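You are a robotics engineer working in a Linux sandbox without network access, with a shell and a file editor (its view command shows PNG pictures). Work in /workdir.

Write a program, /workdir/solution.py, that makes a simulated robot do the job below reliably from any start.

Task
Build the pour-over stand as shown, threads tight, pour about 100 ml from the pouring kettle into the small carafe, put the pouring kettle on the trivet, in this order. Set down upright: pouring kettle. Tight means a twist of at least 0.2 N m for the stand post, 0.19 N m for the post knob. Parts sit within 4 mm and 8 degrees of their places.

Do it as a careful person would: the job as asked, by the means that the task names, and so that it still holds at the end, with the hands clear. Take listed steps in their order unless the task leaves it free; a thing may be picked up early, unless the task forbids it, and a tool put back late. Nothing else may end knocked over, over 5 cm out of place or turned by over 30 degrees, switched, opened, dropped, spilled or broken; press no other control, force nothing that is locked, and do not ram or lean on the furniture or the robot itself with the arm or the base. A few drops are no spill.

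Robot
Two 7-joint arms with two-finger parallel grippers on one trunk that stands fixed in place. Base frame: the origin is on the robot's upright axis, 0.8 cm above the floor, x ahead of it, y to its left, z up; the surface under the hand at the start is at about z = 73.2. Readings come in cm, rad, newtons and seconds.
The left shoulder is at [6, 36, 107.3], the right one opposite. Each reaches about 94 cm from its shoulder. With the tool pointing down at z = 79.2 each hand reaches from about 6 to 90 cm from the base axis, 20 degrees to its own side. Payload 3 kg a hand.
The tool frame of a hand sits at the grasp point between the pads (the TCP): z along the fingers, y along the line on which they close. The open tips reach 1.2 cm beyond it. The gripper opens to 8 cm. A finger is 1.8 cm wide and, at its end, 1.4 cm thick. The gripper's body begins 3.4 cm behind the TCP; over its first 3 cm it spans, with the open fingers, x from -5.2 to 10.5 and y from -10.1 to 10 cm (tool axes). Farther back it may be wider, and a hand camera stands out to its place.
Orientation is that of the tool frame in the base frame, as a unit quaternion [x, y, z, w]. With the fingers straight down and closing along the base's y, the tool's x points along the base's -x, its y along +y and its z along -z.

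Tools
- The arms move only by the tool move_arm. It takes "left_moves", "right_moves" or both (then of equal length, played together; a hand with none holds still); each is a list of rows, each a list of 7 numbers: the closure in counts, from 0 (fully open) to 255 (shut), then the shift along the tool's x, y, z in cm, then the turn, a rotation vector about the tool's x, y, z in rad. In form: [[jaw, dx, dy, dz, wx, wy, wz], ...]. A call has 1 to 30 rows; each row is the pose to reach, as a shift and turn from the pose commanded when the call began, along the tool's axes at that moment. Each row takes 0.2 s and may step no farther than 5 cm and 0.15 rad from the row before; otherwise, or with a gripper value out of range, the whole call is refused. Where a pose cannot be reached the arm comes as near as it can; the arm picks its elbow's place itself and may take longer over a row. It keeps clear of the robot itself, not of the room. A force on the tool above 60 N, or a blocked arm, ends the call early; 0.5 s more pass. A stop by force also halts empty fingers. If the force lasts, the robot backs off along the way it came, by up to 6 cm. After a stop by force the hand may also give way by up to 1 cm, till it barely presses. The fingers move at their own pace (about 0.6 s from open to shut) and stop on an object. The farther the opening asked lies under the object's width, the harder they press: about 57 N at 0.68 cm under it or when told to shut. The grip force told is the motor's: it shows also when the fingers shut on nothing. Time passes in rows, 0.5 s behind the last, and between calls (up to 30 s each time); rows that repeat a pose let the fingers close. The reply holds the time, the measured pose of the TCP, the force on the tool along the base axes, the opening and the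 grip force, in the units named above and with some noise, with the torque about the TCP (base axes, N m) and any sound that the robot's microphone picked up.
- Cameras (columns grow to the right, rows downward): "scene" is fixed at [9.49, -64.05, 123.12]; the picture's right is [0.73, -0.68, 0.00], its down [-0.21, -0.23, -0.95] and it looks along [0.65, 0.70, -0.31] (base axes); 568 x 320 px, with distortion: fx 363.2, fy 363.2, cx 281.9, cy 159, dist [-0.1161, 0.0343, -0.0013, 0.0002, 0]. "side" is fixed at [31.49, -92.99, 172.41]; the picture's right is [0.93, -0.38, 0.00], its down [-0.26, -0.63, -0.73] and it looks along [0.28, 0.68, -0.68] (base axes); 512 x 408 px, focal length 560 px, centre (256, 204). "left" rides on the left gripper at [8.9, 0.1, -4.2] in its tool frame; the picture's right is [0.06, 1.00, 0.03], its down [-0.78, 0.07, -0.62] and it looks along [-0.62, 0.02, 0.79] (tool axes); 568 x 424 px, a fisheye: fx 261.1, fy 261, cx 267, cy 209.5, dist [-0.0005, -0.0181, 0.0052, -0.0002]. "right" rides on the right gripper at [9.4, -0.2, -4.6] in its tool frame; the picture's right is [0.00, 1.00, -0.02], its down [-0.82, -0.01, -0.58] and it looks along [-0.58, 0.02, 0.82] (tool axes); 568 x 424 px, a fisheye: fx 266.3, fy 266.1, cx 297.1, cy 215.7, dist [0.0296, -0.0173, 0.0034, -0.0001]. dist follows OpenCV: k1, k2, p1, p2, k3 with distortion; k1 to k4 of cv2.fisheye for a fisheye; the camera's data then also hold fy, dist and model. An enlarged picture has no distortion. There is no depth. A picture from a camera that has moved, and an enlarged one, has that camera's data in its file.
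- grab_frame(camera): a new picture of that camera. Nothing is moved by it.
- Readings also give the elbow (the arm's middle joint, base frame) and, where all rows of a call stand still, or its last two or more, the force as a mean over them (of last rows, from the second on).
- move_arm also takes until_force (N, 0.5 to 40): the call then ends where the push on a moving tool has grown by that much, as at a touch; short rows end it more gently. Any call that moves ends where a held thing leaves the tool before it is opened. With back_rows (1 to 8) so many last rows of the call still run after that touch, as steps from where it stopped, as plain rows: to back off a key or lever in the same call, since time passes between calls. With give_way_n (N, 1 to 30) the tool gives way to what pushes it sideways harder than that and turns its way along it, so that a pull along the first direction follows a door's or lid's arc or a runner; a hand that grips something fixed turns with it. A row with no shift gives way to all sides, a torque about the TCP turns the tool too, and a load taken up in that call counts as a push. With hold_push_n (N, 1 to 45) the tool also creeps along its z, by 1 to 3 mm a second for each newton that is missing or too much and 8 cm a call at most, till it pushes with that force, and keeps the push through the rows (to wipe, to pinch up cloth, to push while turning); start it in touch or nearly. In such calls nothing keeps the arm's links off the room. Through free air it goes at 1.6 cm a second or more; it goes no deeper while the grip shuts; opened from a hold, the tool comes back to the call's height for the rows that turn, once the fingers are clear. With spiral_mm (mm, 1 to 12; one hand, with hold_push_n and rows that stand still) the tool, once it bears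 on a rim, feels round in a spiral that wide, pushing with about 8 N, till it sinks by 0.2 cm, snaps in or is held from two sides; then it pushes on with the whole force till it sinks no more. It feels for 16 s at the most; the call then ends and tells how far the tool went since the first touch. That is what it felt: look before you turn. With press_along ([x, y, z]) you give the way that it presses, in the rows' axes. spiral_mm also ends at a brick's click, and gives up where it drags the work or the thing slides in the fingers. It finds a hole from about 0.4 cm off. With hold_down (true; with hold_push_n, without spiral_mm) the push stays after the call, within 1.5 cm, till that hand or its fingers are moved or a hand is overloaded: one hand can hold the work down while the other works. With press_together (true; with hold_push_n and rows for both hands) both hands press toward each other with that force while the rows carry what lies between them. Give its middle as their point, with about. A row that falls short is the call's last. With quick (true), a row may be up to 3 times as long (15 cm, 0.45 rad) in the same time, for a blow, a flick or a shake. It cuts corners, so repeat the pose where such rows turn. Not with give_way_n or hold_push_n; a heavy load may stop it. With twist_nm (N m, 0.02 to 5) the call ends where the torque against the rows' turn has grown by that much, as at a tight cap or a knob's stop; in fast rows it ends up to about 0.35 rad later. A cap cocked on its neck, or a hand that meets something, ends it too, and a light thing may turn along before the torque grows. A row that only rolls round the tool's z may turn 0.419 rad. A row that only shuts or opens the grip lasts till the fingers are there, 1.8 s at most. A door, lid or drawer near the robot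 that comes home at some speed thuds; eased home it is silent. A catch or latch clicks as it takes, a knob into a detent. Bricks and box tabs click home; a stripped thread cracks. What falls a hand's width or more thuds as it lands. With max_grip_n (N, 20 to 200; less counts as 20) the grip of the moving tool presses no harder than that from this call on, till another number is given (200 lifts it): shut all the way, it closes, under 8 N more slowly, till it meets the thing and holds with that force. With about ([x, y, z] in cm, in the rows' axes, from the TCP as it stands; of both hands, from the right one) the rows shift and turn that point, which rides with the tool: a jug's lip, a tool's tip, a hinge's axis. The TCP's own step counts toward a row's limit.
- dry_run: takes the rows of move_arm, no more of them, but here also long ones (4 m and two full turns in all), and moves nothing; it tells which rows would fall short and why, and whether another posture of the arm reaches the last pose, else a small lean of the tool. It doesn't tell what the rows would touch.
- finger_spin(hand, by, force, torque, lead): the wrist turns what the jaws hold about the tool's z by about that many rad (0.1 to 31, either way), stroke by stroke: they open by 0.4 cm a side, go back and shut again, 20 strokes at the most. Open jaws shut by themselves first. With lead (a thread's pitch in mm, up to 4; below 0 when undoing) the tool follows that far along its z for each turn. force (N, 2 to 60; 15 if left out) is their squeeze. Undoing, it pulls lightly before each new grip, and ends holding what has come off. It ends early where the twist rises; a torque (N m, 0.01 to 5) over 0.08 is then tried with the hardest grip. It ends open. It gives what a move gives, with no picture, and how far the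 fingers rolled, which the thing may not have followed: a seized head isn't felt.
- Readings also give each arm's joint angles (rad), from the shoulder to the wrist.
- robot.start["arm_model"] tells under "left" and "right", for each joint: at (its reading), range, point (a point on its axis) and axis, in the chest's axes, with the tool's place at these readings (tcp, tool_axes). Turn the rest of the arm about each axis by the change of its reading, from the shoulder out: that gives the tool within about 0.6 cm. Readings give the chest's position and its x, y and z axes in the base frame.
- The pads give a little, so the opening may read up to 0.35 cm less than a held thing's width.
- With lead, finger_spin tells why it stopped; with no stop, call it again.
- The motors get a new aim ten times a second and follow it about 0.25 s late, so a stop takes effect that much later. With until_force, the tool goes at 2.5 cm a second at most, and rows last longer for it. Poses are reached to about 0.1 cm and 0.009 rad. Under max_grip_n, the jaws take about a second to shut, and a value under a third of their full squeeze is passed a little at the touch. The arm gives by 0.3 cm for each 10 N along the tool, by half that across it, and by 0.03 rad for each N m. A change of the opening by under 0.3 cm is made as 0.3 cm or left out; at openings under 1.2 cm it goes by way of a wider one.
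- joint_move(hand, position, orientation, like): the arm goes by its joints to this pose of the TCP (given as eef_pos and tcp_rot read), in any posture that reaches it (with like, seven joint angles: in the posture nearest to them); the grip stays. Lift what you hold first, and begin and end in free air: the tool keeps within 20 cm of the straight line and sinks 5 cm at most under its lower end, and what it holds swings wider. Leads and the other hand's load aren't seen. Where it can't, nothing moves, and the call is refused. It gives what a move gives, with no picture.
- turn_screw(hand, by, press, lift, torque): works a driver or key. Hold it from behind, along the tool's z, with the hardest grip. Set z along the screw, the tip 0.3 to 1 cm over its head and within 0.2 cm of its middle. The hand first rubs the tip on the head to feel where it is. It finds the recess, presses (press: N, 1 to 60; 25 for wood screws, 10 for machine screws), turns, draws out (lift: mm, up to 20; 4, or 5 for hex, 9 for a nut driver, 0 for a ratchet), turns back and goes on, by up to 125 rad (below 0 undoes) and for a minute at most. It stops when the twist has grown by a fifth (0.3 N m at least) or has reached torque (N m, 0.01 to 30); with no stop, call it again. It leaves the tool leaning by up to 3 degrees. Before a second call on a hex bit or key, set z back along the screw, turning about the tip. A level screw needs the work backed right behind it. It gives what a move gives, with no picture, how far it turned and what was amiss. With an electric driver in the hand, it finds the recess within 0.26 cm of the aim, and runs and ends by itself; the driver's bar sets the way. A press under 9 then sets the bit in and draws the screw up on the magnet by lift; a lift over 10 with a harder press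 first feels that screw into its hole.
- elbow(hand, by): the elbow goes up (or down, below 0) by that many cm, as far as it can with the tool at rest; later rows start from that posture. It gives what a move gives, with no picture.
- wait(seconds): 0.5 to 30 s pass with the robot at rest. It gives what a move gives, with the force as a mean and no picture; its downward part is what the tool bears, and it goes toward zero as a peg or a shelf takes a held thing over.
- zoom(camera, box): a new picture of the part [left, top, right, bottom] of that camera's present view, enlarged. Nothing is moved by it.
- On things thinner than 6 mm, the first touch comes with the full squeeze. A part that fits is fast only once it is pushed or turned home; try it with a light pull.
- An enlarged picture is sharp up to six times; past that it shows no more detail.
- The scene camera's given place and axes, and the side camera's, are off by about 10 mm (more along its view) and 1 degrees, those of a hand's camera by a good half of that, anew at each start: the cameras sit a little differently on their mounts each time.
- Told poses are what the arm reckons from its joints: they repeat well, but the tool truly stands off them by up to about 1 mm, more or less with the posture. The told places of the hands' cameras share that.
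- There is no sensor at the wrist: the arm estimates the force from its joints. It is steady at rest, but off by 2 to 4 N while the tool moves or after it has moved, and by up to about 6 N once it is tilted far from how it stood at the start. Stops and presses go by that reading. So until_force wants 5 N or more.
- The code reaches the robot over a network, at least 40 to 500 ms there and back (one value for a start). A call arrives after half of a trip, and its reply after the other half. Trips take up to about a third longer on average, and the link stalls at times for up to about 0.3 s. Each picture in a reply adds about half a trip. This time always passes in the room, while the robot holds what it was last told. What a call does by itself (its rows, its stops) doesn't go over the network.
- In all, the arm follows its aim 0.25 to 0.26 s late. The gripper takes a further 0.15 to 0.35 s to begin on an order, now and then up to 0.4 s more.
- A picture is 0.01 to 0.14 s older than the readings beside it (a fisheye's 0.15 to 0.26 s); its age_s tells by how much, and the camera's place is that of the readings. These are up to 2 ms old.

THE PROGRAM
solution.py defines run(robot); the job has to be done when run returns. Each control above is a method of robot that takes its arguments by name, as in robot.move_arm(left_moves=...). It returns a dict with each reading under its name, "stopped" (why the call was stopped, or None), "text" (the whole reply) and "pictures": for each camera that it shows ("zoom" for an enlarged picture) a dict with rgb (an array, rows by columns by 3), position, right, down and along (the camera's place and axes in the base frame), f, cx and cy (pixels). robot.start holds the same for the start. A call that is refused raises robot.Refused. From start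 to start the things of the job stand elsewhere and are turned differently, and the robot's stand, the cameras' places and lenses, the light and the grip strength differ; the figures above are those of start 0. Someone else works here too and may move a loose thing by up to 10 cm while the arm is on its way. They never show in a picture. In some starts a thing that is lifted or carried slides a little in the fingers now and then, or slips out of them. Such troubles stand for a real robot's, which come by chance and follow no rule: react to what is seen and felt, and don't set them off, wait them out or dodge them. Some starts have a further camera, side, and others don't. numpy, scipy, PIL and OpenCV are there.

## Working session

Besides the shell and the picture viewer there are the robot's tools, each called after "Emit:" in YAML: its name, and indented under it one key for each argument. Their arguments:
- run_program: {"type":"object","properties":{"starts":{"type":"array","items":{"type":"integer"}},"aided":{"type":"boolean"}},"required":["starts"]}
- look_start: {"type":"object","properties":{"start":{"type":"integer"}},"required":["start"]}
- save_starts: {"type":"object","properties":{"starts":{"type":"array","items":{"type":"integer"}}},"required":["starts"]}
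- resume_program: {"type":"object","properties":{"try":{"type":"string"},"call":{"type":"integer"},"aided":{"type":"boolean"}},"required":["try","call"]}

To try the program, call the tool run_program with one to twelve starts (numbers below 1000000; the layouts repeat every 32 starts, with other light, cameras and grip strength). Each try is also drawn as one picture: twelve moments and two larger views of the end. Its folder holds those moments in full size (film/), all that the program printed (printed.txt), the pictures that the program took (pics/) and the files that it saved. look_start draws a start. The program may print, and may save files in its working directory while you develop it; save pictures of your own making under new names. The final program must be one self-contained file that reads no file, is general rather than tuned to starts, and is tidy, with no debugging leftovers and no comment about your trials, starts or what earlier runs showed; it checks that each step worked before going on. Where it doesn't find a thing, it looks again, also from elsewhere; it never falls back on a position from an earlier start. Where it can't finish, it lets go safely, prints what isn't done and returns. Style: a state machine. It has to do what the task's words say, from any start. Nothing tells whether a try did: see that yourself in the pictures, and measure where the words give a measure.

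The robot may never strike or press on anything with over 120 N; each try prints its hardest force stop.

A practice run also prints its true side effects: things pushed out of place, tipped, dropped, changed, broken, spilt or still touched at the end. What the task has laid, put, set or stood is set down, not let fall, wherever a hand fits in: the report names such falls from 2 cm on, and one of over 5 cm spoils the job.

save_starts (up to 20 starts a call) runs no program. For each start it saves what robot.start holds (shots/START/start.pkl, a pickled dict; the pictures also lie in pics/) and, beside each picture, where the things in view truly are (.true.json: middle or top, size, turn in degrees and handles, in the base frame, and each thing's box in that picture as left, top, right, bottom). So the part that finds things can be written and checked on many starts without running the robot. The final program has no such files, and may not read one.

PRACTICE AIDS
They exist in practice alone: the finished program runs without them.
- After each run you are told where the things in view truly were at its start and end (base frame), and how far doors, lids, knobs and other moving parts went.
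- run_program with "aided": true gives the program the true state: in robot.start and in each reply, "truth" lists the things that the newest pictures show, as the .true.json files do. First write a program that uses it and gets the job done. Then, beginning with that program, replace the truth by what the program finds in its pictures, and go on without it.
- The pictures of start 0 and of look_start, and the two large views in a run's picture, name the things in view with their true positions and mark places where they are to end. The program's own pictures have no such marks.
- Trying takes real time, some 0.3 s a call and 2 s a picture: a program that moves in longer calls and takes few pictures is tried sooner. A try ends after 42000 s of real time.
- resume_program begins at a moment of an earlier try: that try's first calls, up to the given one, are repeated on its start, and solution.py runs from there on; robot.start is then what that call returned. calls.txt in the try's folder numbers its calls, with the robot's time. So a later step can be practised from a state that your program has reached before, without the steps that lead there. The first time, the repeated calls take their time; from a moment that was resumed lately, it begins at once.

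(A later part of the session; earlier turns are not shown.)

```bash
cd /workdir && cat src/h_job.py
```

```text
from g_planner import *


# ---------------------------------------------------------------- the job

WANTED_ML, ML_PER_RAD, FIRST_TILT = 100.0, 660.0, 0.1
ROUGH_TABLE = 73.8
TIGHT_NM, SNUG_NM, SCREW_PUSH = 0.25, 0.38, 16.0
MOST_TROUBLES, MOST_ERRANDS = 7, 16
STEPS = {"cork pad": "lay the cork pad in the base", "carafe": "stand the carafe on the pad",
         "post": "screw the post onto the base", "brass arm": "put the brass arm on the post",
         "knob": "screw the knob onto the post", "dripper": "set the dripper in the ring",
         "water": "pour 100 ml into the carafe", "kettle": "put the kettle on the trivet"}


State = Enum("State", "CALIBRATE SURVEY SEARCH PLAN PICK CARRY AIM SEAT SCREW POUR RELEASE CHECK RECOVER LET_GO PARK END")


class Job:
    """The state machine. Each state has a method of its name, which does its work and gives the next state."""

    def __init__(self, robot):
        self.robot, self.scene = robot, Scene()
        self.hands = [Hand(robot, "left"), Hand(robot, "right")]
        self.planner = Planner(self.scene, self.hands)
        self.state, self.todo, self.lost, self.troubles, self.errands = State.CALIBRATE, list(STEPS), [], 0, 0
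        self.name, self.hand, self.width = self.todo[0], self.hands[0], 8.0
        self.grasp = self.posture = self.stops = self.goal = self.origin = None
        self.finger_pictures, self.empty, self.tilt, self.poured = [], None, FIRST_TILT, 0.0

    def run(self):
        while self.state is not State.END:
            self.state = self.advance()
        for step in self.todo:
            print("Not done:", STEPS[step])

    def advance(self):
        try:
            return getattr(self, self.state.name.lower())()
        except (Trouble, self.robot.Refused) as trouble:
            print(f"Trouble in {self.state.name}: {trouble}")
            self.troubles += 1
            self.lost += [name for name in getattr(trouble, "lost", ()) if name not in self.lost]
            if self.state in (State.LET_GO, State.PARK):
                return State(self.state.value + 1)
            return State.RECOVER if self.troubles <= MOST_TROUBLES else State.LET_GO

    @property
    def part(self):
        return PARTS[self.name]

    @property
    def opening(self):
        return min(self.width + self.part.play, 8)

    @property
    def helper(self):
        return self.planner.other(self.hand)

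    # ------------------------------------------------------------ states

    def calibrate(self):
        """Finds how the cameras sit on the hands, and the base, the table and the leaflet from above."""
        self.finger_pictures, pictures = [], []
        for hand in self.hands:
            if self.troubles:
                hand.glide([pose(6 * heading(2.4 * self.troubles)) @ hand.tool], 0.5)
            own = []
            for opening, sides in ((2, [0]), (8, [-5.3, 5.3])):
                hand.grip(opening)
                hand.stay(2)
                own += [hand.look(apply(hand.tool, [(1, y - 3.5, -3.6), (1, y + 3.5, -3.6), (1, y, 2.2)])) for y in sides]
            rough_mount(own)
            calibrate(own)
            self.finger_pictures += own
            pictures.append(hand.look())
        middle = np.r_[np.mean([place(hand.tool)[:2] for hand in self.hands], 0) + [10, 0], ROUGH_TABLE]
        self.scene.find_room(pictures, middle)
        self.troubles = 0
        return State.SURVEY

    def survey(self):
        """Looks at both sides of the base from two places each, and finds every thing of the job."""
        scene, pictures = self.scene, []
        for hand in self.hands:
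            left = scene.poses["room"][:3, 1]
            target, eyes = place(scene.poses["base"]) + left * 14 * hand.outward, []
            self.make_way(hand)
            for _ in range(2):
                self.travel(hand, *self.planner.viewpoint(hand, target, [48], [58, 72], eyes, scene.poses))
                pictures += [hand.look(apply(pose(target) @ all_round(8), [30, 0, 3])), hand.look(self.outline("base"))]
                eyes.append(pictures[-1].eye)
        for _ in range(2):
            base = max(scene.poses["base"] @ all_round(2), key=lambda at: scene.likeness("base", at, pictures[1::2], ()) or 0)
            scene.poses["base"] = calibrate(self.finger_pictures, scene.shapes["base"], base, pictures[1::2])
        scene.refit_room(pictures[::2])
        self.lost = scene.search(LOOSE, pictures[::2], place(scene.poses["base"]), 44)
        scene.note_clutter(pictures[::2])
        return State.SEARCH

    def search(self):
        """Looks for lost things from more and more places."""
        scene, pictures = self.scene, []
        if not self.lost:
            return State.PLAN
        free = [hand for hand in self.hands if not hand.held]
        for turn_ in range(6):
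            target = place(scene.poses["base"]) + scene.poses["room"][:3, 1] * (-18 if self.lost[0] in LOOSE[:2] else 18)
            if self.lost[0] in scene.poses and turn_ < 4:
                target = apply(scene.poses[self.lost[0]], scene.shapes[self.lost[0]].middle)
            hand = min(free, key=lambda hand: norm(hand.chain.points[0] - target))
            self.make_way(hand)
            hand.grip(8)
            eyes = [picture.eye for picture in pictures]
            self.travel(hand, *self.planner.viewpoint(hand, target, [40, 52], [45, 60, 75], eyes, scene.poses))
            pictures.append(hand.look(apply(pose(target) @ all_round(8), [22 + 3 * turn_, 0, 0])))
            if turn_:
                self.lost = scene.search(self.lost, pictures[-3:], target, 20 + 5 * turn_, 1.19 - 0.04 * turn_)
            if not self.lost:
                return State.PLAN
        raise Trouble(f"not found: {', '.join(self.lost)}")

    def plan(self):
        if not self.todo:
            return State.PARK
        if self.hand.held:
            return State.CARRY
        self.name = "kettle" if self.todo[0] == "water" else self.todo[0]
        if self.name in self.scene.built or (not self.part.thread and self.todo[0] != "water" and self.scene.is_seated(self.name)):
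            return State.CHECK
        self.errands += 1
        if self.errands > MOST_ERRANDS:
            raise Trouble(f"moving things about does not bring the {self.name} to its place")
        errand = self.planner.next_errand(self.name, self.todo[0] == "water")
        self.name, self.hand, self.grasp, self.width, self.posture, self.stops = errand[1:]
        return State.PICK

    def pick(self):
        hand, name, part, scene = self.hand, self.name, self.part, self.scene
        self.make_way(hand)
        hand.grip(self.opening)
        self.travel(hand, scene.poses[name] @ self.grasp @ shift(z=-BACK_OFF), self.posture)
        self.check_surroundings(hand)
        self.measure(hand, name)
        tool, hand.way_out = scene.poses[name] @ self.grasp, hand.tool
        if hand.follow([tool @ shift(z=1.5 - BACK_OFF), tool], 0.12, until_force=8):
            raise Trouble(f"the hand met something on its way to the {name}", name)
        if part.thread and scene.is_seated(name):
            return State.SCREW
        hand.grip(0, part.grip)
        if self.dropped():
            raise Trouble(f"the fingers missed the {name}", name)
        astray, self.origin = place(inverse(hand.tool) @ tool), scene.poses.pop(name)
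        hand.held, hand.hold = name, shift(y=-astray[1]) @ inverse(hand.tool) @ self.origin
        hand.way_out = shift(z=LIFT) @ hand.tool
        self.withdraw(hand)
        return State.CARRY

    def carry(self):
        hand, name, pour = self.hand, self.name, self.todo[0] == "water" and self.stops is None
        self.measure_hold()
        self.make_way(hand)
        goals = self.planner.goals(name, pour) if self.stops is None else self.stops
        grasp = inverse(hand.hold)
        if name == "kettle":
            cost, _, goal, way = self.planner.level_ways(hand, hand.q[None], (hand.tool @ hand.hold)[None], grasp[None], goals, pour)
            if not np.isfinite(cost):
                raise Trouble("no way was found to carry the kettle")
            hand.glide(way, 0.4)
            self.goal = goals[goal]
        else:
            cost, postures = self.planner.handle(hand, name, goals, grasp[None], self.stops is None, leeway=0.45)
            self.goal, posture = self.planner.cheapest(cost[0], postures[0], goals, f"set the {name} down")
            self.travel(hand, shift(z=rise_over(name) if self.stops is None else LIFT) @ self.goal @ grasp, posture)
        return State.POUR if pour else State.AIM

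    def aim(self):
        """Brings the held thing to just over its place, by sight."""
        hand, name, part, scene = self.hand, self.name, self.part, self.scene
        self.measure_hold()
        self.check_surroundings(hand)
        if self.stops is None:
            parents = dict.fromkeys(["base"] * (name != "kettle") + [part.parent])
            on_parent = inverse(scene.poses[part.parent]) @ self.goal
            self.measure(hand, *parents)
            self.goal = scene.poses[part.parent] @ on_parent
        if name == "post":
            self.goal = pose(heading(2.4 * self.troubles) * 0.11 * np.sqrt(self.troubles)) @ self.goal
        hand.way_out = hand.tool
        for height in (1.3, 1.1, 0.9):
            hand.glide([shift(z=part.entry + height) @ self.goal @ inverse(hand.hold)], 0.1)
            self.measure_hold()
            dev("aim", miss=self.off_goal()[:2])  # DEV
            if norm(self.off_goal()[:2]) < (0.06 if self.stops is None and name != "kettle" else 0.25):
                break
        return State.SEAT

    def seat(self):
        """Lowers the held thing till it bears, and feels for the hole if it stays high."""
        hand, name, part = self.hand, self.name, self.part
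        into_hole = self.stops is None and name != "kettle"
        hand.follow([shift(z=-0.7 - self.off_goal()[2]) @ hand.tool], 0.035, until_force=6)
        if self.dropped() or abs(self.off_goal()[2]) > 0.45 * part.entry:
            self.measure_hold()
        high = self.off_goal()[2]
        dev("seat", high=high)  # DEV
        if into_hole and (high > 0.45 * part.entry or name == "knob"):
            felt = hand.press_down(8, 3, spiral_mm=4)
            high = self.off_goal()[2] - 0.15 * ("sank" in (felt or ""))
            dev("spiral", high=high, found=felt)  # DEV
        if self.dropped() or not -0.6 < high < (0.55 * part.entry + (0.05 if part.thread else 0.3) if into_hole else 0.6):
            if into_hole and part.thread:
                hand.follow([hand.tool @ turn(z=-0.5)], 0.5)  # frees a thread that may have caught
            raise Trouble(f"the {name} did not come to rest in its place")
        self.scene.poses[name] = self.goal
        return State.SCREW if into_hole and part.thread else State.RELEASE

    def screw(self):
        """Screws the post or the knob tight. For the knob, the other hand bars the brass arm from turning along."""
        hand, helper, name, scene = self.hand, self.helper, self.name, self.scene
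        spot = place(self.pose_of(name)) + UP * self.part.grasps[0, 2, 3]
        on_axis = frame(spot, -UP, hand.tool[:3, 0])
        hand.held, hand.way_out, self.lost = None, on_axis @ shift(z=-BACK_OFF), ["base", name]
        far, angle = apart(hand.tool, on_axis)
        dev("axis", far=far, angle=angle)  # DEV
        if far > 0.2 or angle > 0.035:
            hand.grip(self.opening)
            for height in (1.0, 0.0):
                hand.glide([shift(z=height) @ on_axis], 0.1)
        self.measure(hand, "base")
        if name == "knob":
            tool, posture = self.planner.backstop(helper)
            helper.grip(0, 20)
            self.travel(helper, tool @ shift(z=-BACK_OFF), posture)
            helper.way_out, on_base = helper.tool, inverse(scene.poses["base"]) @ tool
        to_go, vain, tight = 2 * np.pi * self.part.thread / THREAD_LEAD, 0, False
        while not tight:
            if vain > 8:
                raise Trouble(f"the {name} does not get tight")
            if name == "knob" and apart(helper.tool, scene.poses["base"] @ on_base)[0] > 0.12:
                helper.glide([scene.poses["base"] @ on_base], 0.12)
            hand.grip(0)
            if self.dropped():
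                raise Trouble(f"the fingers missed the {name}")
            torque, push = np.interp(vain, [2, 6], [SNUG_NM, TIGHT_NM]), np.interp(vain, [2, 6], [16, 8])
            wound, top = hand.wound(), hand.tool[2, 3]
            tight = self.stroke(torque, push, to_go < 1.5 * STROKE)
            turned = max(hand.wound() - wound, 0)
            dev("stroke", turned=turned, dz=top - hand.tool[2, 3], off=place(hand.tool) - spot, force=hand.reading("force"), gap=hand.gap)  # DEV
            to_go, vain = to_go - turned, vain + 1 if turned < 1.2 or to_go < -2 * STROKE else 0
            spot[2] -= np.clip(top - hand.tool[2, 3], 0, turned * THREAD_LEAD / (2 * np.pi))
            if norm((axis := place(scene.seat(name))[:2]) - spot[:2]) > 0.35:
                spot[:2] = axis
            hand.grip(self.width + 2)
            hand.roll(0 if tight else -hand.wound(), 0.4, 0.08 * push)  # the push has left the arm's aim below the hand
            hand.glide([frame(spot, -UP, hand.tool[:3, 0])], 0.2)
        dev("screw", to_go=to_go, vain=vain)  # DEV
        self.lost = []
        return State.RELEASE

    def release(self):
        hand = self.hand
        hand.grip(self.opening)
        hand.held, hand.way_out = None, hand.tool @ shift(z=-BACK_OFF)
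        if self.stops is None:
            self.scene.add_to_stand(self.name)
        self.withdraw(self.helper)
        self.withdraw(hand)
        return State.CHECK if self.stops is None else State.PLAN

    def check(self):
        """Sees that the thing sits in its place."""
        scene, name, hand = self.scene, self.name, self.hand
        if self.troubles:
            middle = apply(scene.poses[name], scene.shapes[name].middle)
            self.travel(hand, *self.planner.viewpoint(hand, middle, [28, 36], [45, 60], (), scene.built + [name]))
        picture, covers = hand.look(self.outline(name, self.part.parent)), self.covers(name)
        self.measure(hand, "trivet" if name == "kettle" else "base", picture=picture)
        freedom = (0.1, 0.1, 0.03, 0.05, 0.05, 0.2) if name == "brass arm" else (1, 1, 0.05, 0.01, 0.01, 0.2 * (name == "kettle"))
        at = scene.poses[name] = fit(scene.shapes[name], scene.poses[name], [picture], freedom, covers, scene.poses[name])
        likeness = scene.likeness(name, at, [picture], covers) or 0
        dev("check", name=name, at=at, off=place(at) - place(scene.seat(name)), rot=np.degrees(rotvec(inverse(scene.seat(name)) @ at)), like=likeness)  # DEV
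        if name == "knob": dev("armyaw", rot=np.degrees(rotvec(inverse(scene.seat("brass arm")) @ fit(scene.shapes["brass arm"], scene.seat("brass arm"), [picture], (0.3, 0.3, 0.05, 0.01, 0.01, 0.2), self.covers("brass arm")))))  # DEV
        if not self.part.thread and (likeness < 0.8 or not scene.is_seated(name)):
            scene.built = [other for other in scene.built if other != name]
            raise Trouble(f"the {name} is not in its place", name)
        scene.add_to_stand(name)
        return self.step_done()

    def pour(self):
        """Tips the kettle bit by bit over the dripper while the other hand's camera watches the level in the carafe."""
        hand, helper, scene = self.hand, self.helper, self.scene
        helper.grip(8)
        self.travel(helper, *self.planner.level_view(helper, yaw_of(self.goal)))
        self.measure(helper, "base")
        view, carafe = self.outline("cork pad", "carafe"), scene.poses["carafe"]
        self.empty = self.empty or (helper.look(view), carafe)
        hand.way_out, step, looks = hand.tool, 0.0, 0
        while looks or self.poured < WANTED_ML - 4:
            if not looks:
                self.tilt, expected = self.tilt + step, self.poured + step * ML_PER_RAD
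            if self.tilt > MOST_TILT + 0.1:
                raise Trouble("the kettle gives too little water")
            self.measure_hold(0.3)
            self.tip(self.tilt, 0.01 * bool(looks))
            hand.stay(10)
            wet, volumes, merit = water_levels((helper.look(view), carafe), self.empty)
            merit *= (volumes > 12) * (0.4 + 0.6 * ramp(abs(volumes - expected), 60, 25))
            self.poured = volumes[merit.argmax()] if merit.max() > 0.2 else expected * wet
            dev("pour", tilt=np.degrees(self.tilt), poured=self.poured, ml=volumes[merit.argmax()], wet=wet, merit=merit.max())  # DEV
            looks = (looks + 1) % 4 if 0 < self.poured < WANTED_ML + 18 else 0  # the water runs on for a while after each step
            step = np.clip(0.85 * (WANTED_ML + 1 - self.poured) / ML_PER_RAD, 0.007, 0.04)
        self.tip(0.0)
        hand.way_out = None
        return self.step_done()

    def recover(self):
        """Gets both hands into free air, and notes a thing that has left the fingers."""
        hand, scene = self.hand, self.scene
        if not scene.poses:
            return State.CALIBRATE
        if hand.held and self.dropped():
            middle = apply(hand.tool @ hand.hold, scene.shapes[hand.held].middle)
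            scene.poses[hand.held] = pose(np.r_[middle[:2], scene.table])
            self.lost, hand.held = list(dict.fromkeys([hand.held, *self.lost])), None
        if not hand.held:
            hand.grip(self.opening)
        elif self.troubles % 3 == 0:
            self.stops = self.resting_places()
        if self.posture is not None and self.troubles > bool(self.lost) + 2 * bool(hand.held):
            self.planner.shunned.append((hand, self.posture))
        for each in (self.helper, hand):
            self.withdraw(each)
        return State.SEARCH if len(scene.poses) > 3 else State.SURVEY

    def let_go(self):
        """Gives up: puts a held thing down on a free place of the table, or else on what is under it."""
        hand, scene = self.hand, self.scene
        self.recover()
        if hand.held:
            self.stops = self.resting_places()
            with suppress(Trouble, self.robot.Refused):
                self.carry()
            hand.follow([shift(z=scene.table - 0.7 - (hand.tool @ hand.hold)[2, 3]) @ hand.tool], 0.08, until_force=6)
            scene.poses[hand.held] = hand.tool @ hand.hold
            self.release()
        return State.PARK

    def park(self):
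        for hand in (self.hand, self.helper) if self.scene.poses else ():
            self.make_way(hand)
        return State.END

    # ------------------------------------------------------------ what the states share

    def step_done(self):
        self.todo.pop(0)
        self.troubles, self.errands, self.planner.shunned, self.stops = 0, 0, [], None
        return State.PLAN

    def resting_places(self):
        """Where the held thing may be put down: on the bare table, or where it lay."""
        places = self.scene.free_places(self.hand.held).reshape(-1, 4, 4)
        lay_loose = self.origin[2, 3] < self.scene.table + 0.5 or abs(self.origin[2, 2]) < 0.5
        return np.concatenate([places, [self.origin]]) if lay_loose or not len(places) else places

    def travel(self, hand, tool, posture):
        """Takes the hand through free air to the pose, in about this posture."""
        route = self.planner.route(hand, hand.chain.track(posture[None], tool[None], 6)[0][0])
        for start, goal in zip(route, route[1:]):
            hand.swing(start, goal)
        hand.stay(1)

    def withdraw(self, hand):
        if hand.way_out is not None:
            way_out, hand.way_out = hand.way_out, None
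            hand.glide([way_out], 0.2)

    def make_way(self, hand):
        """Parks the other arm at its side, unless it holds something."""
        other = self.planner.other(hand)
        posture = np.array([0.55 * other.outward * other.chain.axes[0, 2], -0.5, 0, 1.8, 0, 1.7, np.clip(other.q[6], -2, 0.5)])
        if not other.held and abs(other.q - posture).max() > 0.25:
            self.travel(other, other.chain.forward(posture[None])[0][0], posture)

    def stroke(self, torque, push, near_end):
        """Turns what the fingers hold clockwise, with a push that keeps the base from turning along. It is tight if it
        withstands the torque four times running, or if it drags the pressed base round, which takes more than a tight twist."""
        hand, scene = self.hand, self.scene
        yaw = yaw_of(scene.poses["base"])
        for angle, step, twist in [(np.clip(STROKE - hand.wound(), 0.1, STROKE), 0.16, min(torque, 0.32)),
                                   (0.2, 0.03, torque), (0.13, 0.02, torque), (0.13, 0.02, torque)]:
            withstood = "torque" in (hand.roll(angle, step, hold_push_n=push, twist_nm=twist) or "")
            self.measure(hand, "base")
            dragged = wrap(yaw - yaw_of(scene.poses["base"])) > (0.06 if withstood and near_end else 0.14)
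            dev("twist", withstood=withstood, drag=np.degrees(wrap(yaw - yaw_of(scene.poses["base"]))))  # DEV
            if dragged or not withstood:
                return dragged
        return True

    def tip(self, tilt, leeway=0.0):
        """Turns the kettle about the tip of its spout to this tilt, unless it is within the leeway of it."""
        hand = self.hand
        now = -np.arcsin((hand.tool @ hand.hold)[2, 0])
        if abs(tilt - now) > leeway:
            tilts = np.linspace(now, tilt, int(abs(tilt - now) / 0.1) + 2)[1:]
            hand.glide([self.planner.pouring(yaw_of(self.goal), each) @ inverse(hand.hold) for each in tilts], 0.2)

    def pose_of(self, name):
        return self.hand.tool @ self.hand.hold if name == self.hand.held else self.scene.poses[name]

    def outline(self, *names):
        """Points round these things, for a picture to take in."""
        points = np.concatenate([apply(self.pose_of(name), self.scene.shapes[name].hull) for name in names])
        return (points + 1.2 * np.r_[np.eye(3), -np.eye(3)][:, None]).reshape(-1, 3)

    def covers(self, name):
        """What may hide a thing."""
        held = self.hand.held
        return self.scene.solids(name) + ([(self.scene.shapes[held], self.pose_of(held))] if held not in (None, name) else [])

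    def measure(self, hand, *names, picture=None):
        """Sets the poses of resting things by a picture from close by."""
        scene, picture = self.scene, picture or hand.look(self.outline(*names))
        for name in names:
            covers = self.covers(name)
            poses = [scene.refit(name, scene.poses[name], [picture], covers, wide + (0.8, 0.4, 0.2, 0.12)) for wide in ((), (2, 1.2))]
            near, far = (scene.likeness(name, at, [picture], covers) for at in poses)
            if near is not None:
                at, likeness = (poses[1], far) if far and far > max(near + 0.08, 1) else (poses[0], near)
                dev("measure", name=name, at=at, by=place(at) - place(scene.poses[name]), like=likeness, wide=likeness != near or None)  # DEV
                if likeness < (0.9 if name in ("base", "post", "brass arm") else 0.7) - 0.04 * self.troubles:
                    raise Trouble(f"the {name} is not where it was", "base" if name in scene.built else name)
                scene.move(name, at)

    def check_surroundings(self, hand):
        """Makes sure that the loose things in view still stand where they were seen."""
        scene, picture = self.scene, hand.look()
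        for name in LOOSE:
            if name in scene.poses and name not in scene.built:
                seen = in_sight(picture, apply(scene.poses[name], scene.shapes[name].hull), self.covers(name))
                if seen.mean() > 0.7:
                    at = scene.refit(name, scene.poses[name], [picture], self.covers(name), (0.5, 0.25))
                    likeness = scene.likeness(name, at, [picture], self.covers(name))
                    if (likeness or 2) < 1.1: dev("around", name=name, like=likeness)  # DEV
                    if likeness is not None and likeness < 0.8:
                        raise Trouble(f"the {name} has been moved", name)

    def dropped(self):
        return abs(self.hand.gap - self.width) > 0.35

    def off_goal(self):
        return place(self.hand.tool @ self.hand.hold) - place(self.goal)

    def measure_hold(self, leeway=0.0):
        """Sees that the thing is still in the fingers, and notes how it sits there if it has moved by more than the leeway."""
        hand, shape = self.hand, self.scene.shapes[self.name]
        if self.dropped():
            raise Trouble(f"the {self.name} has left the fingers")
        picture, at = hand.look(self.outline(self.name)), hand.tool @ hand.hold
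        starts = [at, *shift(z=[-0.35, -0.7, -1.1, 0.4]) @ at, *hand.tool @ turn(y=[-0.25, -0.1, 0.1, 0.25]) @ hand.hold,
                  *hand.tool @ shift(x=[-0.5, 0.5]) @ hand.hold]
        poses = [fit(shape, start, [picture], (0.1, 0.03, 0.2, 0.01, 0.04, 0.03), (), picture.tool, (0.3, 0.15, 0.08))
                 for start in starts]
        merit = [(self.scene.likeness(self.name, each, [picture], ()) or 0) * (1 - 0.03 * min(np.sqrt(k), 3))
                 for k, each in enumerate(poses)]
        hold = inverse(picture.tool) @ poses[np.argmax(merit)]
        at = poses[np.argmax(merit)]  # DEV
        change = inverse(picture.tool) @ at @ inverse(hand.hold)  # DEV
        dev("hold", name=self.name, at=at, by=place(change), rot=np.degrees(rotvec(change)), like=max(merit), k=int(np.argmax(merit)))  # DEV
        if norm(apply(hold, shape.hull) - apply(hand.hold, shape.hull)).max() > leeway:
            hand.hold = hold


def run(robot):
    Job(robot).run()
```

```bash
cd /workdir && cat src/g_planner.py
```

```text
from f_scene import *


# ---------------------------------------------------------------- planning

BACK_OFF, LIFT, CARRY_HEIGHT, MOST_TILT = 7.0, 4.0, 24.5, np.radians(44)
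HARD = 5.0
SPOUT_TIP = np.array([SPOUT[-1][0], 0, SPOUT[-1][1]])


def strain(clearance, slack):
    """The cost of working with this much room (cm) and joint slack (rad); infinite where there is too little."""
    clearance, slack = np.minimum(clearance, 3) - 0.15, np.minimum(slack, 0.6) - 0.03
    return np.where((clearance > 0) & (slack > 0), 1 / (abs(clearance) + 0.1) + 0.25 / (abs(slack) + 0.02), np.inf)


def rise_over(name):
    """How high above its seat a thing is brought before it is set in."""
    return PARTS[name].thread + PARTS[name].entry + 3.2


class Errand(NamedTuple):
    """Which hand takes which thing and how; stops are the poses in which it may be put down, if not at its seat."""
    cost: float
    name: str
    hand: Hand
    grasp: np.ndarray
    width: float
    posture: np.ndarray
    stops: np.ndarray


class Planner:
    """Chooses grasps, postures, viewpoints and ways that keep clear of everything."""

    def __init__(self, scene, hands, coming=()):
        self.scene, self.hands, self.coming = scene, hands, coming
        self.shunned, self.chance = [], np.random.default_rng(0)

    def within(self, scene):
        return Planner(scene, self.hands)

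    def other(self, hand):
        return self.hands[hand is self.hands[0]]

    def hand_room(self, tools, gap, but=()):
        """The hand's clearance at these poses; the finger tips may come close to the table."""
        balls = hand_balls(gap)
        height = tools[:, 2, :3] @ balls[:, :3].T + tools[:, 2, 3:] - balls[:, 3] - self.scene.table
        height[:, :-len(PALM)] += 1.5 * (height[:, :-len(PALM)] > 0.2)
        room = height.min(1)
        above = np.flatnonzero(room > 0)
        for some in np.split(above, range(200, len(above), 200)):
            room[some] = np.minimum(room[some], self.scene.clearance(apply(tools[some], balls[:, :3]), balls[:, 3], but))
        return room

    def load_room(self, name, poses, but=()):
        hull = self.scene.shapes[name].hull
        points = apply(poses, hull[thin_out(hull, 1.6)])
        return np.minimum(points[..., 2].min(1) - self.scene.table, self.scene.clearance(points, 0.3, [name, *but]))

    def other_room(self, hand, middles, radii):
        """For each set of balls, the distance from the other arm and what it holds, now and in its coming postures."""
        other = self.other(hand)
        postures = np.array([other.q, *self.coming])
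        theirs, sizes = other.chain.bulk(postures)
        if other.held:
            hull = self.scene.shapes[other.held].hull
            load = apply(other.chain.forward(postures)[0] @ other.hold, hull[thin_out(hull, 6)])
            theirs, sizes = np.concatenate([theirs, load], 1), np.r_[sizes, np.ones(load.shape[1])]
        return np.min([(norm(middles[:, :, None] - balls) - radii[:, None] - sizes).min((1, 2)) for balls in theirs], 0)

    def arm_room(self, hand, q, alone=False):
        """The arm's clearance from the room, from the robot's body and, unless it is alone, from the other arm."""
        middles, radii = hand.chain.bulk(q)
        arm, size = middles[:, :len(FOREARM) + 3], radii[:len(FOREARM) + 3] + 0.5
        room = np.min([self.scene.clearance(arm, size), (arm[..., 2] - size).min(1) - self.scene.table,
                       (box_distance(middles[:, 2:], [-20, -44, 0], [15, 44, 118]) - radii[2:]).min(1)], 0)
        return room if alone else np.minimum(room, self.other_room(hand, middles, radii) / 2)

    def reach(self, hand, tools, gap, but=(), rise=0.0, back=0.0, alone=True, leeway=0.0):
        """Costs and postures (tools, tries) of being at these poses, with a way up and a way back from each.
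        The leeway is how much of the margin round the arm and hand may be used up."""
        legs = [shift(z=up * share) @ tools @ shift(z=-out * share)
                for up, out in ((rise, 0), (0, back)) if up or out for share in (0.4, 1)]
        room = np.full(len(tools), np.inf)
        for leg in [tools, *legs]:
            room[room > 0.15] = np.minimum(room[room > 0.15], self.hand_room(leg[room > 0.15], gap, but) + leeway)
        near = (room > 0.15) & (norm(apply(tools, [0, 0, -21]) - hand.chain.points[0]) < 82)
        cost, postures = np.full((len(tools), 6), np.inf), np.zeros((len(tools), 6, 7))
        if near.any():
            postures[near], slack = hand.chain.solve(tools[near])
            i, k = np.nonzero(slack > 0.03)
            i, slack = np.flatnonzero(near)[i], slack[i, k]
            if len(i):
                q = postures[i, k]
                for leg in legs[1::2]:
                    slack = np.minimum(slack, hand.chain.track(q, leg[i], 5)[1])
                twist = 0.15 * abs(q[:, [2, 4]]).sum(1) + 0.03 * norm(q - hand.q)
                cost[i, k] = strain(np.minimum(room[i], self.arm_room(hand, q, alone) + leeway), slack) + twist
        return cost, postures

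    def dislike(self, name):
        """What each grasp of a thing costs against the best one; infinite where the open hand would touch the thing."""
        part = PARTS[name]
        balls = np.array([hand_balls(opening) for opening in part.openings])
        room = (self.scene.shapes[name].distance(apply(part.grasps, balls[..., :3])) - balls[..., 3]).min(1)
        return np.where(room > -0.2, 1.2 * norm(part.grasps[:, :3, 2] - part.grasps[0, :3, 2]), np.inf)

    def handle(self, hand, name, poses, grasps, placing, leeway=0.0):
        """Costs and postures (grasps, poses, tries) of taking a thing up from these poses, or of setting it down there."""
        part = PARTS[name]
        tools = (poses @ grasps[:, None]).reshape(-1, 4, 4)
        but, rise = ([name, part.parent], rise_over(name)) if placing else ([name], LIFT)
        cost, postures = self.reach(hand, tools, part.openings.max(), but, rise, BACK_OFF, leeway=leeway)
        return cost.reshape(len(grasps), len(poses), 6), postures.reshape(len(grasps), len(poses), 6, 7)

    def pouring(self, yaws, tilt):
        """The kettle's poses at this tilt, with the spout's tip as low over the dripper's middle as it can be."""
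        tilted = turn(y=tilt) @ pose(-SPOUT_TIP)
        points = apply(tilted, self.scene.shapes["kettle"].hull)
        height = max(0.9 - points[norm(points[:, :2]) < 5.3, 2].min(), 2.0)
        return pose(place(self.scene.seat("dripper")) + UP * (DRIPPER_TOP + height)) @ turn(z=yaws) @ tilted

    def level_ways(self, hand, postures, starts, grasps, goals, pour, extra=0.0):
        """The best way to carry the kettle upright from one of the starts to one of the goals, and to pour or let go.
        Gives its cost, the numbers of its start and goal, and the tool's poses up to a place over the goal."""
        s, g, long_way = (v.ravel() for v in np.mgrid[:len(starts), :len(goals), :2])
        swing = wrap(yaw_of(goals[g]) - yaw_of(starts[s]))
        swing -= 2 * np.pi * np.sign(swing) * long_way
        s, g, swing = s[abs(swing) < 4.5], g[abs(swing) < 4.5], swing[abs(swing) < 4.5]
        first = shift(z=np.maximum(self.scene.table + LIFT - starts[s, 2, 3], 0)) @ starts[s] @ grasps[s]
        last = shift(z=0.0 if pour else LIFT) @ goals[g] @ grasps[s]
        high = [shift(z=self.scene.table + CARRY_HEIGHT - (end @ inverse(grasps[s]))[:, 2, 3]) @ end for end in (first, last)]
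        high = [pose(unit((hand.chain.points[0] - place(top)) * [1, 1, 0]) * abs(top - end)[:, 2, 3:] * 0.25) @ top
                for top, end in zip(high, (first, last))]
        unturned = pose(place(high[1])) @ turn(z=-swing) @ pose(rotation=high[1][:, :3, :3])
        way = [blend(first, high[0], share) for share in np.linspace(0, 1, 5)]
        for share in np.linspace(0, 1, 13)[1:]:
            between = blend(high[0], unturned, share)
            way.append(pose(place(between)) @ turn(z=swing * share) @ pose(rotation=between[:, :3, :3]))
        way += [blend(high[1], last, share) for share in np.linspace(0, 1, 5)[1:]]
        if pour:
            tail = [self.pouring(yaw_of(goals[g]), tilt) @ grasps[s] for tilt in np.linspace(0, MOST_TILT, 6)[1:]]
        else:
            tail = [goals[g] @ grasps[s] @ shift(z=-BACK_OFF * share) for share in (0, 0.5, 1)]
        tools = np.stack(way + tail, 1)
        q, slack = np.tile(postures[s, None], (1, tools.shape[1], 1)), np.ones(len(s))
        for k in range(tools.shape[1]):
            live = slack > 0.03
            if live.any():
                q[live, k], now = hand.chain.track(q[live, k - 1], tools[live, k], 3)
                slack[live] = np.minimum(slack[live], now)
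        effort = 0.08 * norm(np.diff(q, axis=1)).sum(1) + np.broadcast_to(extra, (len(starts), len(goals)))[s, g]
        hope, best = strain(3, slack) + effort, (np.inf, 0, 0, None)
        for i in np.argsort(hope)[:250]:
            if hope[i] + 0.3 < best[0]:
                loads = tools[i] @ inverse(grasps[s[i]])
                room = min(self.hand_room(tools[i], PARTS["kettle"].openings.max(), ["kettle"]).min(),
                           self.load_room("kettle", loads[:len(way) - 4 * pour]).min(), self.arm_room(hand, q[i], True).min(),
                           self.load_room("kettle", loads, ["dripper"]).min() if pour else 3)
                if (cost := strain(room, slack[i]) + effort[i]) < best[0]:
                    best = cost, s[i], g[i], tools[i, :len(way)]
        return best

    def goals(self, name, pour):
        """The poses in which a thing may be brought to its place."""
        if pour:
            return self.pouring(np.arange(24) * np.pi / 12, 0.0)
        return shift(z=PARTS[name].thread) @ self.scene.seat(name) @ all_round(1 if name == "brass arm" else 24)

    def taking(self, name):
        """Costs and postures (hands, grasps, turns, tries) of taking a thing up from where it is."""
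        poses = self.scene.poses[name] @ all_round(24 if PARTS[name].round else 1)
        cost, postures = map(np.array, zip(*(self.handle(hand, name, poses, PARTS[name].grasps, False) for hand in self.hands)))
        for hand, posture in self.shunned:
            cost[self.hands.index(hand)] += 3.0 * (norm(postures[self.hands.index(hand)] - posture) < 0.6)
        caught = self.load_room(name, shift(z=[2.5, 4, 5.5, 7]) @ poses[0], self.scene.built).min() < 0.3
        return cost + self.dislike(name)[:, None, None] + HARD * caught, postures

    def setting(self, name, places, final):
        """The costs (hands, grasps, places) of setting a thing down, in the best of each place's turns."""
        usable = PARTS[name].for_seat | (not final)
        cost = np.full((2, len(usable), len(places)), np.inf)
        for its_cost, hand in zip(cost, self.hands):
            tries = self.handle(hand, name, places.reshape(-1, 4, 4), PARTS[name].grasps[usable], final)[0]
            its_cost[usable] = tries.reshape(usable.sum(), *places.shape[:2], 6).min((2, 3))
        return cost

    def transfers(self, name, taking, places, extra, final, pour=False):
        """For each hand, the cheapest errand that brings a thing to one of the places, which have these extra costs."""
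        part, at, errands = PARTS[name], self.scene.poses[name], []
        setting = [None] * 2 if name == "kettle" else self.setting(name, places, final)
        for hand, cost, postures, then in zip(self.hands, *taking, setting):
            cost = np.where((part.for_seat | (not final))[:, None, None], cost, np.inf)
            if not np.isfinite(cost).any() or not len(places):
                continue
            if name == "kettle":
                g, t, k = np.unravel_index(np.argsort(cost, None), cost.shape)
                unlike = np.sort(np.unique(np.c_[g, np.round(postures[g, t, k] / 2)], axis=0, return_index=True)[1])
                g, t, k = (v[unlike][np.isfinite(cost[g, t, k][unlike])][:20] for v in (g, t, k))
                total, i, goal, _ = self.level_ways(hand, postures[g, t, k], np.tile(at, (len(g), 1, 1)), part.grasps[g],
                                                    places[:, 0], pour, cost[g, t, k, None] + extra)
                g, t, k = g[i], t[i], k[i]
            else:
                totals = cost[..., None] + (then + extra)[:, None, None]
                total, (g, t, k, goal) = totals.min(), np.unravel_index(totals.argmin(), totals.shape)
            grasp = all_round(cost.shape[1])[t] @ part.grasps[g]
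            errands.append(Errand(total, name, hand, grasp, part.widths[g], postures[g, t, k], None if final else places[goal]))
        return errands

    def errands(self, name, pour=False, aside=False, away_from=None):
        """Ways to bring a thing to its seat, or to a place on the table from where that will be easier."""
        later, taking = self.within(self.scene.foreseen(name)), self.taking(name)
        goals = later.goals(name, pour)[:, None]
        errands = [] if aside else self.transfers(name, taking, goals, 0.0, True, pour)
        if np.isfinite(taking[0]).any() and all(errand.cost > 8 for errand in errands) and not later.scene.is_seated(name):
            places = self.scene.free_places(name)
            there, finish = later.setting(name, places, False), later.setting(name, goals[::3], True).min(2)
            for _ in range(2):
                onward = (there + (self.dislike(name) + finish)[..., None]).min((0, 1)) + 3
                finish = np.minimum(finish, (there + onward).min(2, initial=np.inf))
            if away_from:
                hull = apply(self.scene.poses[away_from], self.scene.shapes[away_from].hull)
                onward += 20 * ramp(norm(place(places[:, :1]) - hull).min(1), 18, 8) ** 2
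            errands += self.transfers(name, taking, places, onward, False)
        return [errand for errand in errands if np.isfinite(errand.cost)]

    def hardship(self, name, scene):
        return self.within(scene).taking(name)[0].min()

    def next_errand(self, name, pour):
        """What to do next for this thing's step. A thing that the stand would shut in, or one in the way, is set aside first."""
        scene = self.scene
        loose = [other for other in PARTS if other not in scene.built and other != "kettle"]

        def shut_in(other):
            bare = scene.without(*(each for each in loose if each != other))
            then = self.hardship(other, bare.foreseen(other))
            return then > HARD and self.hardship(other, bare) < then - 2

        for wanted in [other for other in loose if other != name and shut_in(other)] + [name]:
            errands, hardship = self.errands(wanted, pour, wanted != name), self.hardship(wanted, scene)
            if hardship > HARD and not scene.is_seated(wanted):
                others = [other for other in loose if other != wanted]
                for group in [*combinations(others, 1), *combinations(others, 2)]:
                    if self.hardship(wanted, scene.without(*group)) < hardship - 2:
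                        if asides := sum((self.errands(other, False, True, wanted) for other in group), []):
                            errands = asides
                            break
            if errands:
                self.last_cost = min(errand.cost for errand in errands)  # DEV
                return min(errands, key=lambda errand: errand.cost)
        raise Trouble(f"no way was found to take the {name}", name)

    def cheapest(self, cost, postures, tools, purpose):
        if not np.isfinite(cost).any():
            raise Trouble(f"no way was found to {purpose}")
        i, k = np.unravel_index(cost.argmin(), cost.shape)
        self.last_cost = cost[i, k]  # DEV
        return tools[i], postures[i, k]

    def detour(self, hand, cost, postures):
        """An extra cost for each possible posture to which the straight way is barred."""
        extra, possible = np.zeros(cost.shape), np.isfinite(cost)
        if possible.any():
            room = [self.arm_room(hand, hand.q + (postures[possible] - hand.q) * share) for share in (0.3, 0.5, 0.7, 0.85)]
            extra[possible] = 2 * ramp(np.min(room, 0), 4, -2)
        return extra

    def viewpoint(self, hand, target, distances, slopes, earlier=(), subject=()):
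        """A tool pose and posture from which the camera sees the target freely, away from the earlier eyes."""
        far, slope, bearing, roll = (v.ravel() for v in np.meshgrid(
            distances, np.radians(slopes), np.arange(18) * np.pi / 9, np.arange(4) * np.pi / 2))
        gaze = slanting(bearing, slope)
        eyes = target - gaze * far[:, None]
        tools = frame(eyes, gaze, UP) @ turn(z=roll) @ turn(y=0.4) @ pose(-place(hand.camera.mount))
        cost, postures = self.reach(hand, tools, 8, alone=False)
        lines = target + (eyes - target)[:, None] * np.linspace(0.15, 0.8, 14)[:, None]
        sight = np.minimum(self.scene.clearance(lines, 0, subject), self.other_room(hand, lines, np.zeros(1)) + 2)
        cost += 3 * ramp(sight, 4.5, 1)[:, None]
        for eye in earlier:
            cost += 2 * ramp(norm(unit(eye - target) + gaze), 0.6, 0)[:, None]
        return self.cheapest(cost + self.detour(hand, cost, postures), postures, tools, "look at the work")

    def level_view(self, hand, yaw):
        """The pose and posture in which a hand watches the carafe while the other one pours."""
        pourer = self.other(hand)
        coming = [pourer.q]
        for tilt in np.linspace(0, MOST_TILT + 0.1, 4)[1:]:
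            coming.append(pourer.chain.track(coming[-1][None], self.pouring([yaw], tilt) @ inverse(pourer.hold))[0][0])
        middle = place(self.scene.poses["carafe"]) + 4 * UP
        return Planner(self.scene, self.hands, coming[2:]).viewpoint(hand, middle, [27, 36], [17, 25], (), self.scene.built[:3])

    def backstop(self, hand):
        """A pose in which shut fingers bar the brass arm's ring from turning, clear of the other hand as it spins."""
        bearing, slope, roll = (np.radians(v.ravel()) for v in np.meshgrid(range(75, 136, 15), [3, 15, 27], range(-90, 91, 30)))
        tools, ahead = frame(0 * UP, slanting(bearing, slope), -UP) @ turn(z=roll), heading(bearing)
        corners = apply(tools, [(x, y, 1.2) for x in (-0.7, 0.7) for y in (-1.3, 1.3)])
        tools = self.scene.seat("brass arm") @ pose(
            [SPAN, 0, 0.3] - ahead * (3.0 + np.sum(corners * ahead[:, None], -1).max(1))[:, None]
            - UP * corners[..., 2].mean(1)[:, None] * 0.5) @ tools
        balls = np.r_[PALM, HAND_BULK[:3]]
        middles = apply(inverse(self.other(hand).tool) @ tools, balls[:, :3])
        swept = (np.maximum(norm(middles[..., :2]) - 11.2, middles[..., 2] + 2.2) - balls[:, 3]).min(1)
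        cost, postures = self.reach(hand, tools, 0, ["brass arm"], back=BACK_OFF, alone=False)
        cost += (strain(swept + 1, 1) + abs(bearing - 1.77) + 0.5 * abs(roll))[:, None] + self.detour(hand, cost, postures)
        return self.cheapest(cost, postures, tools, "steady the brass arm")

    def route(self, hand, goal):
        """Postures that lead to the goal posture by straight moves of the joints, through free air."""
        chain, ends = hand.chain, np.array([hand.q, goal])
        tools = chain.forward(ends)[0]
        inward = unit(([25, 0, 0] + 0.5 * chain.points[0] - place(tools)) * [1, 1, 0])
        nodes = [ends, [(turned, -0.3, 0, 1.8, 0, 1.5, ends[:, 6].mean()) for turned in (-0.5, 0, 0.5)]]
        for offset in (UP + 0.1 * inward, UP + inward, 0.3 * UP + inward, 0.5 * UP - tools[:, :3, 2]):
            q = ends
            for far in (6, 13, 20, 28):
                q, slack = chain.track(q, pose(unit(offset) * far) @ tools, 5)
                nodes.append(q[slack > 0.03])
        nodes.append(np.linspace(*ends, 60) + self.chance.normal(0, 0.4, (60, 7)))
        nodes = np.concatenate(nodes)

        def room(q):
            poses = chain.forward(q)[0]
            least = np.minimum(self.hand_room(poses, hand.gap), self.arm_room(hand, q))
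            return np.minimum(least, self.load_room(hand.held, poses @ hand.hold)) if hand.held else least

        def risk(a, b):
            length = abs(a - b) @ [70, 70, 50, 55, 25, 25, 12] + 1e-6
            q = a + (b - a) * np.linspace(0, 1, int(length / 3) + 3)[:, None]
            if room(q[2::4]).min() < -1:
                return np.inf
            free, low = room(q), ramp(chain.forward(q)[0][:, 2, 3] - self.scene.table, 16, 8)
            if free.min() < min(1.0, free[0] - 0.1, free[-1] - 0.1):
                return np.inf
            return length * np.mean(0.12 * np.maximum(3.5 - free, 0) ** 2 + 0.1 * low)

        nodes = nodes[(room(nodes) > 1.0) & (chain.slack(nodes) > 0.03) | (np.arange(len(nodes)) < 2)]
        cost, known = 1.2 + 2 * norm(nodes[:, None] - nodes), set()
        while True:
            before = csgraph.dijkstra(cost, indices=0, return_predecessors=True)[1]
            if before[1] < 0:
                raise Trouble(f"no free way was found for the {hand.side} arm")
            path = [1]
            while path[0]:
                path.insert(0, before[path[0]])
            unknown = [(a, b) for a, b in zip(path, path[1:]) if (a, b) not in known]
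            if not unknown:
                return nodes[path]
            for a, b in unknown:
                cost[a, b] += risk(nodes[a], nodes[b])
                known.add((a, b))
```

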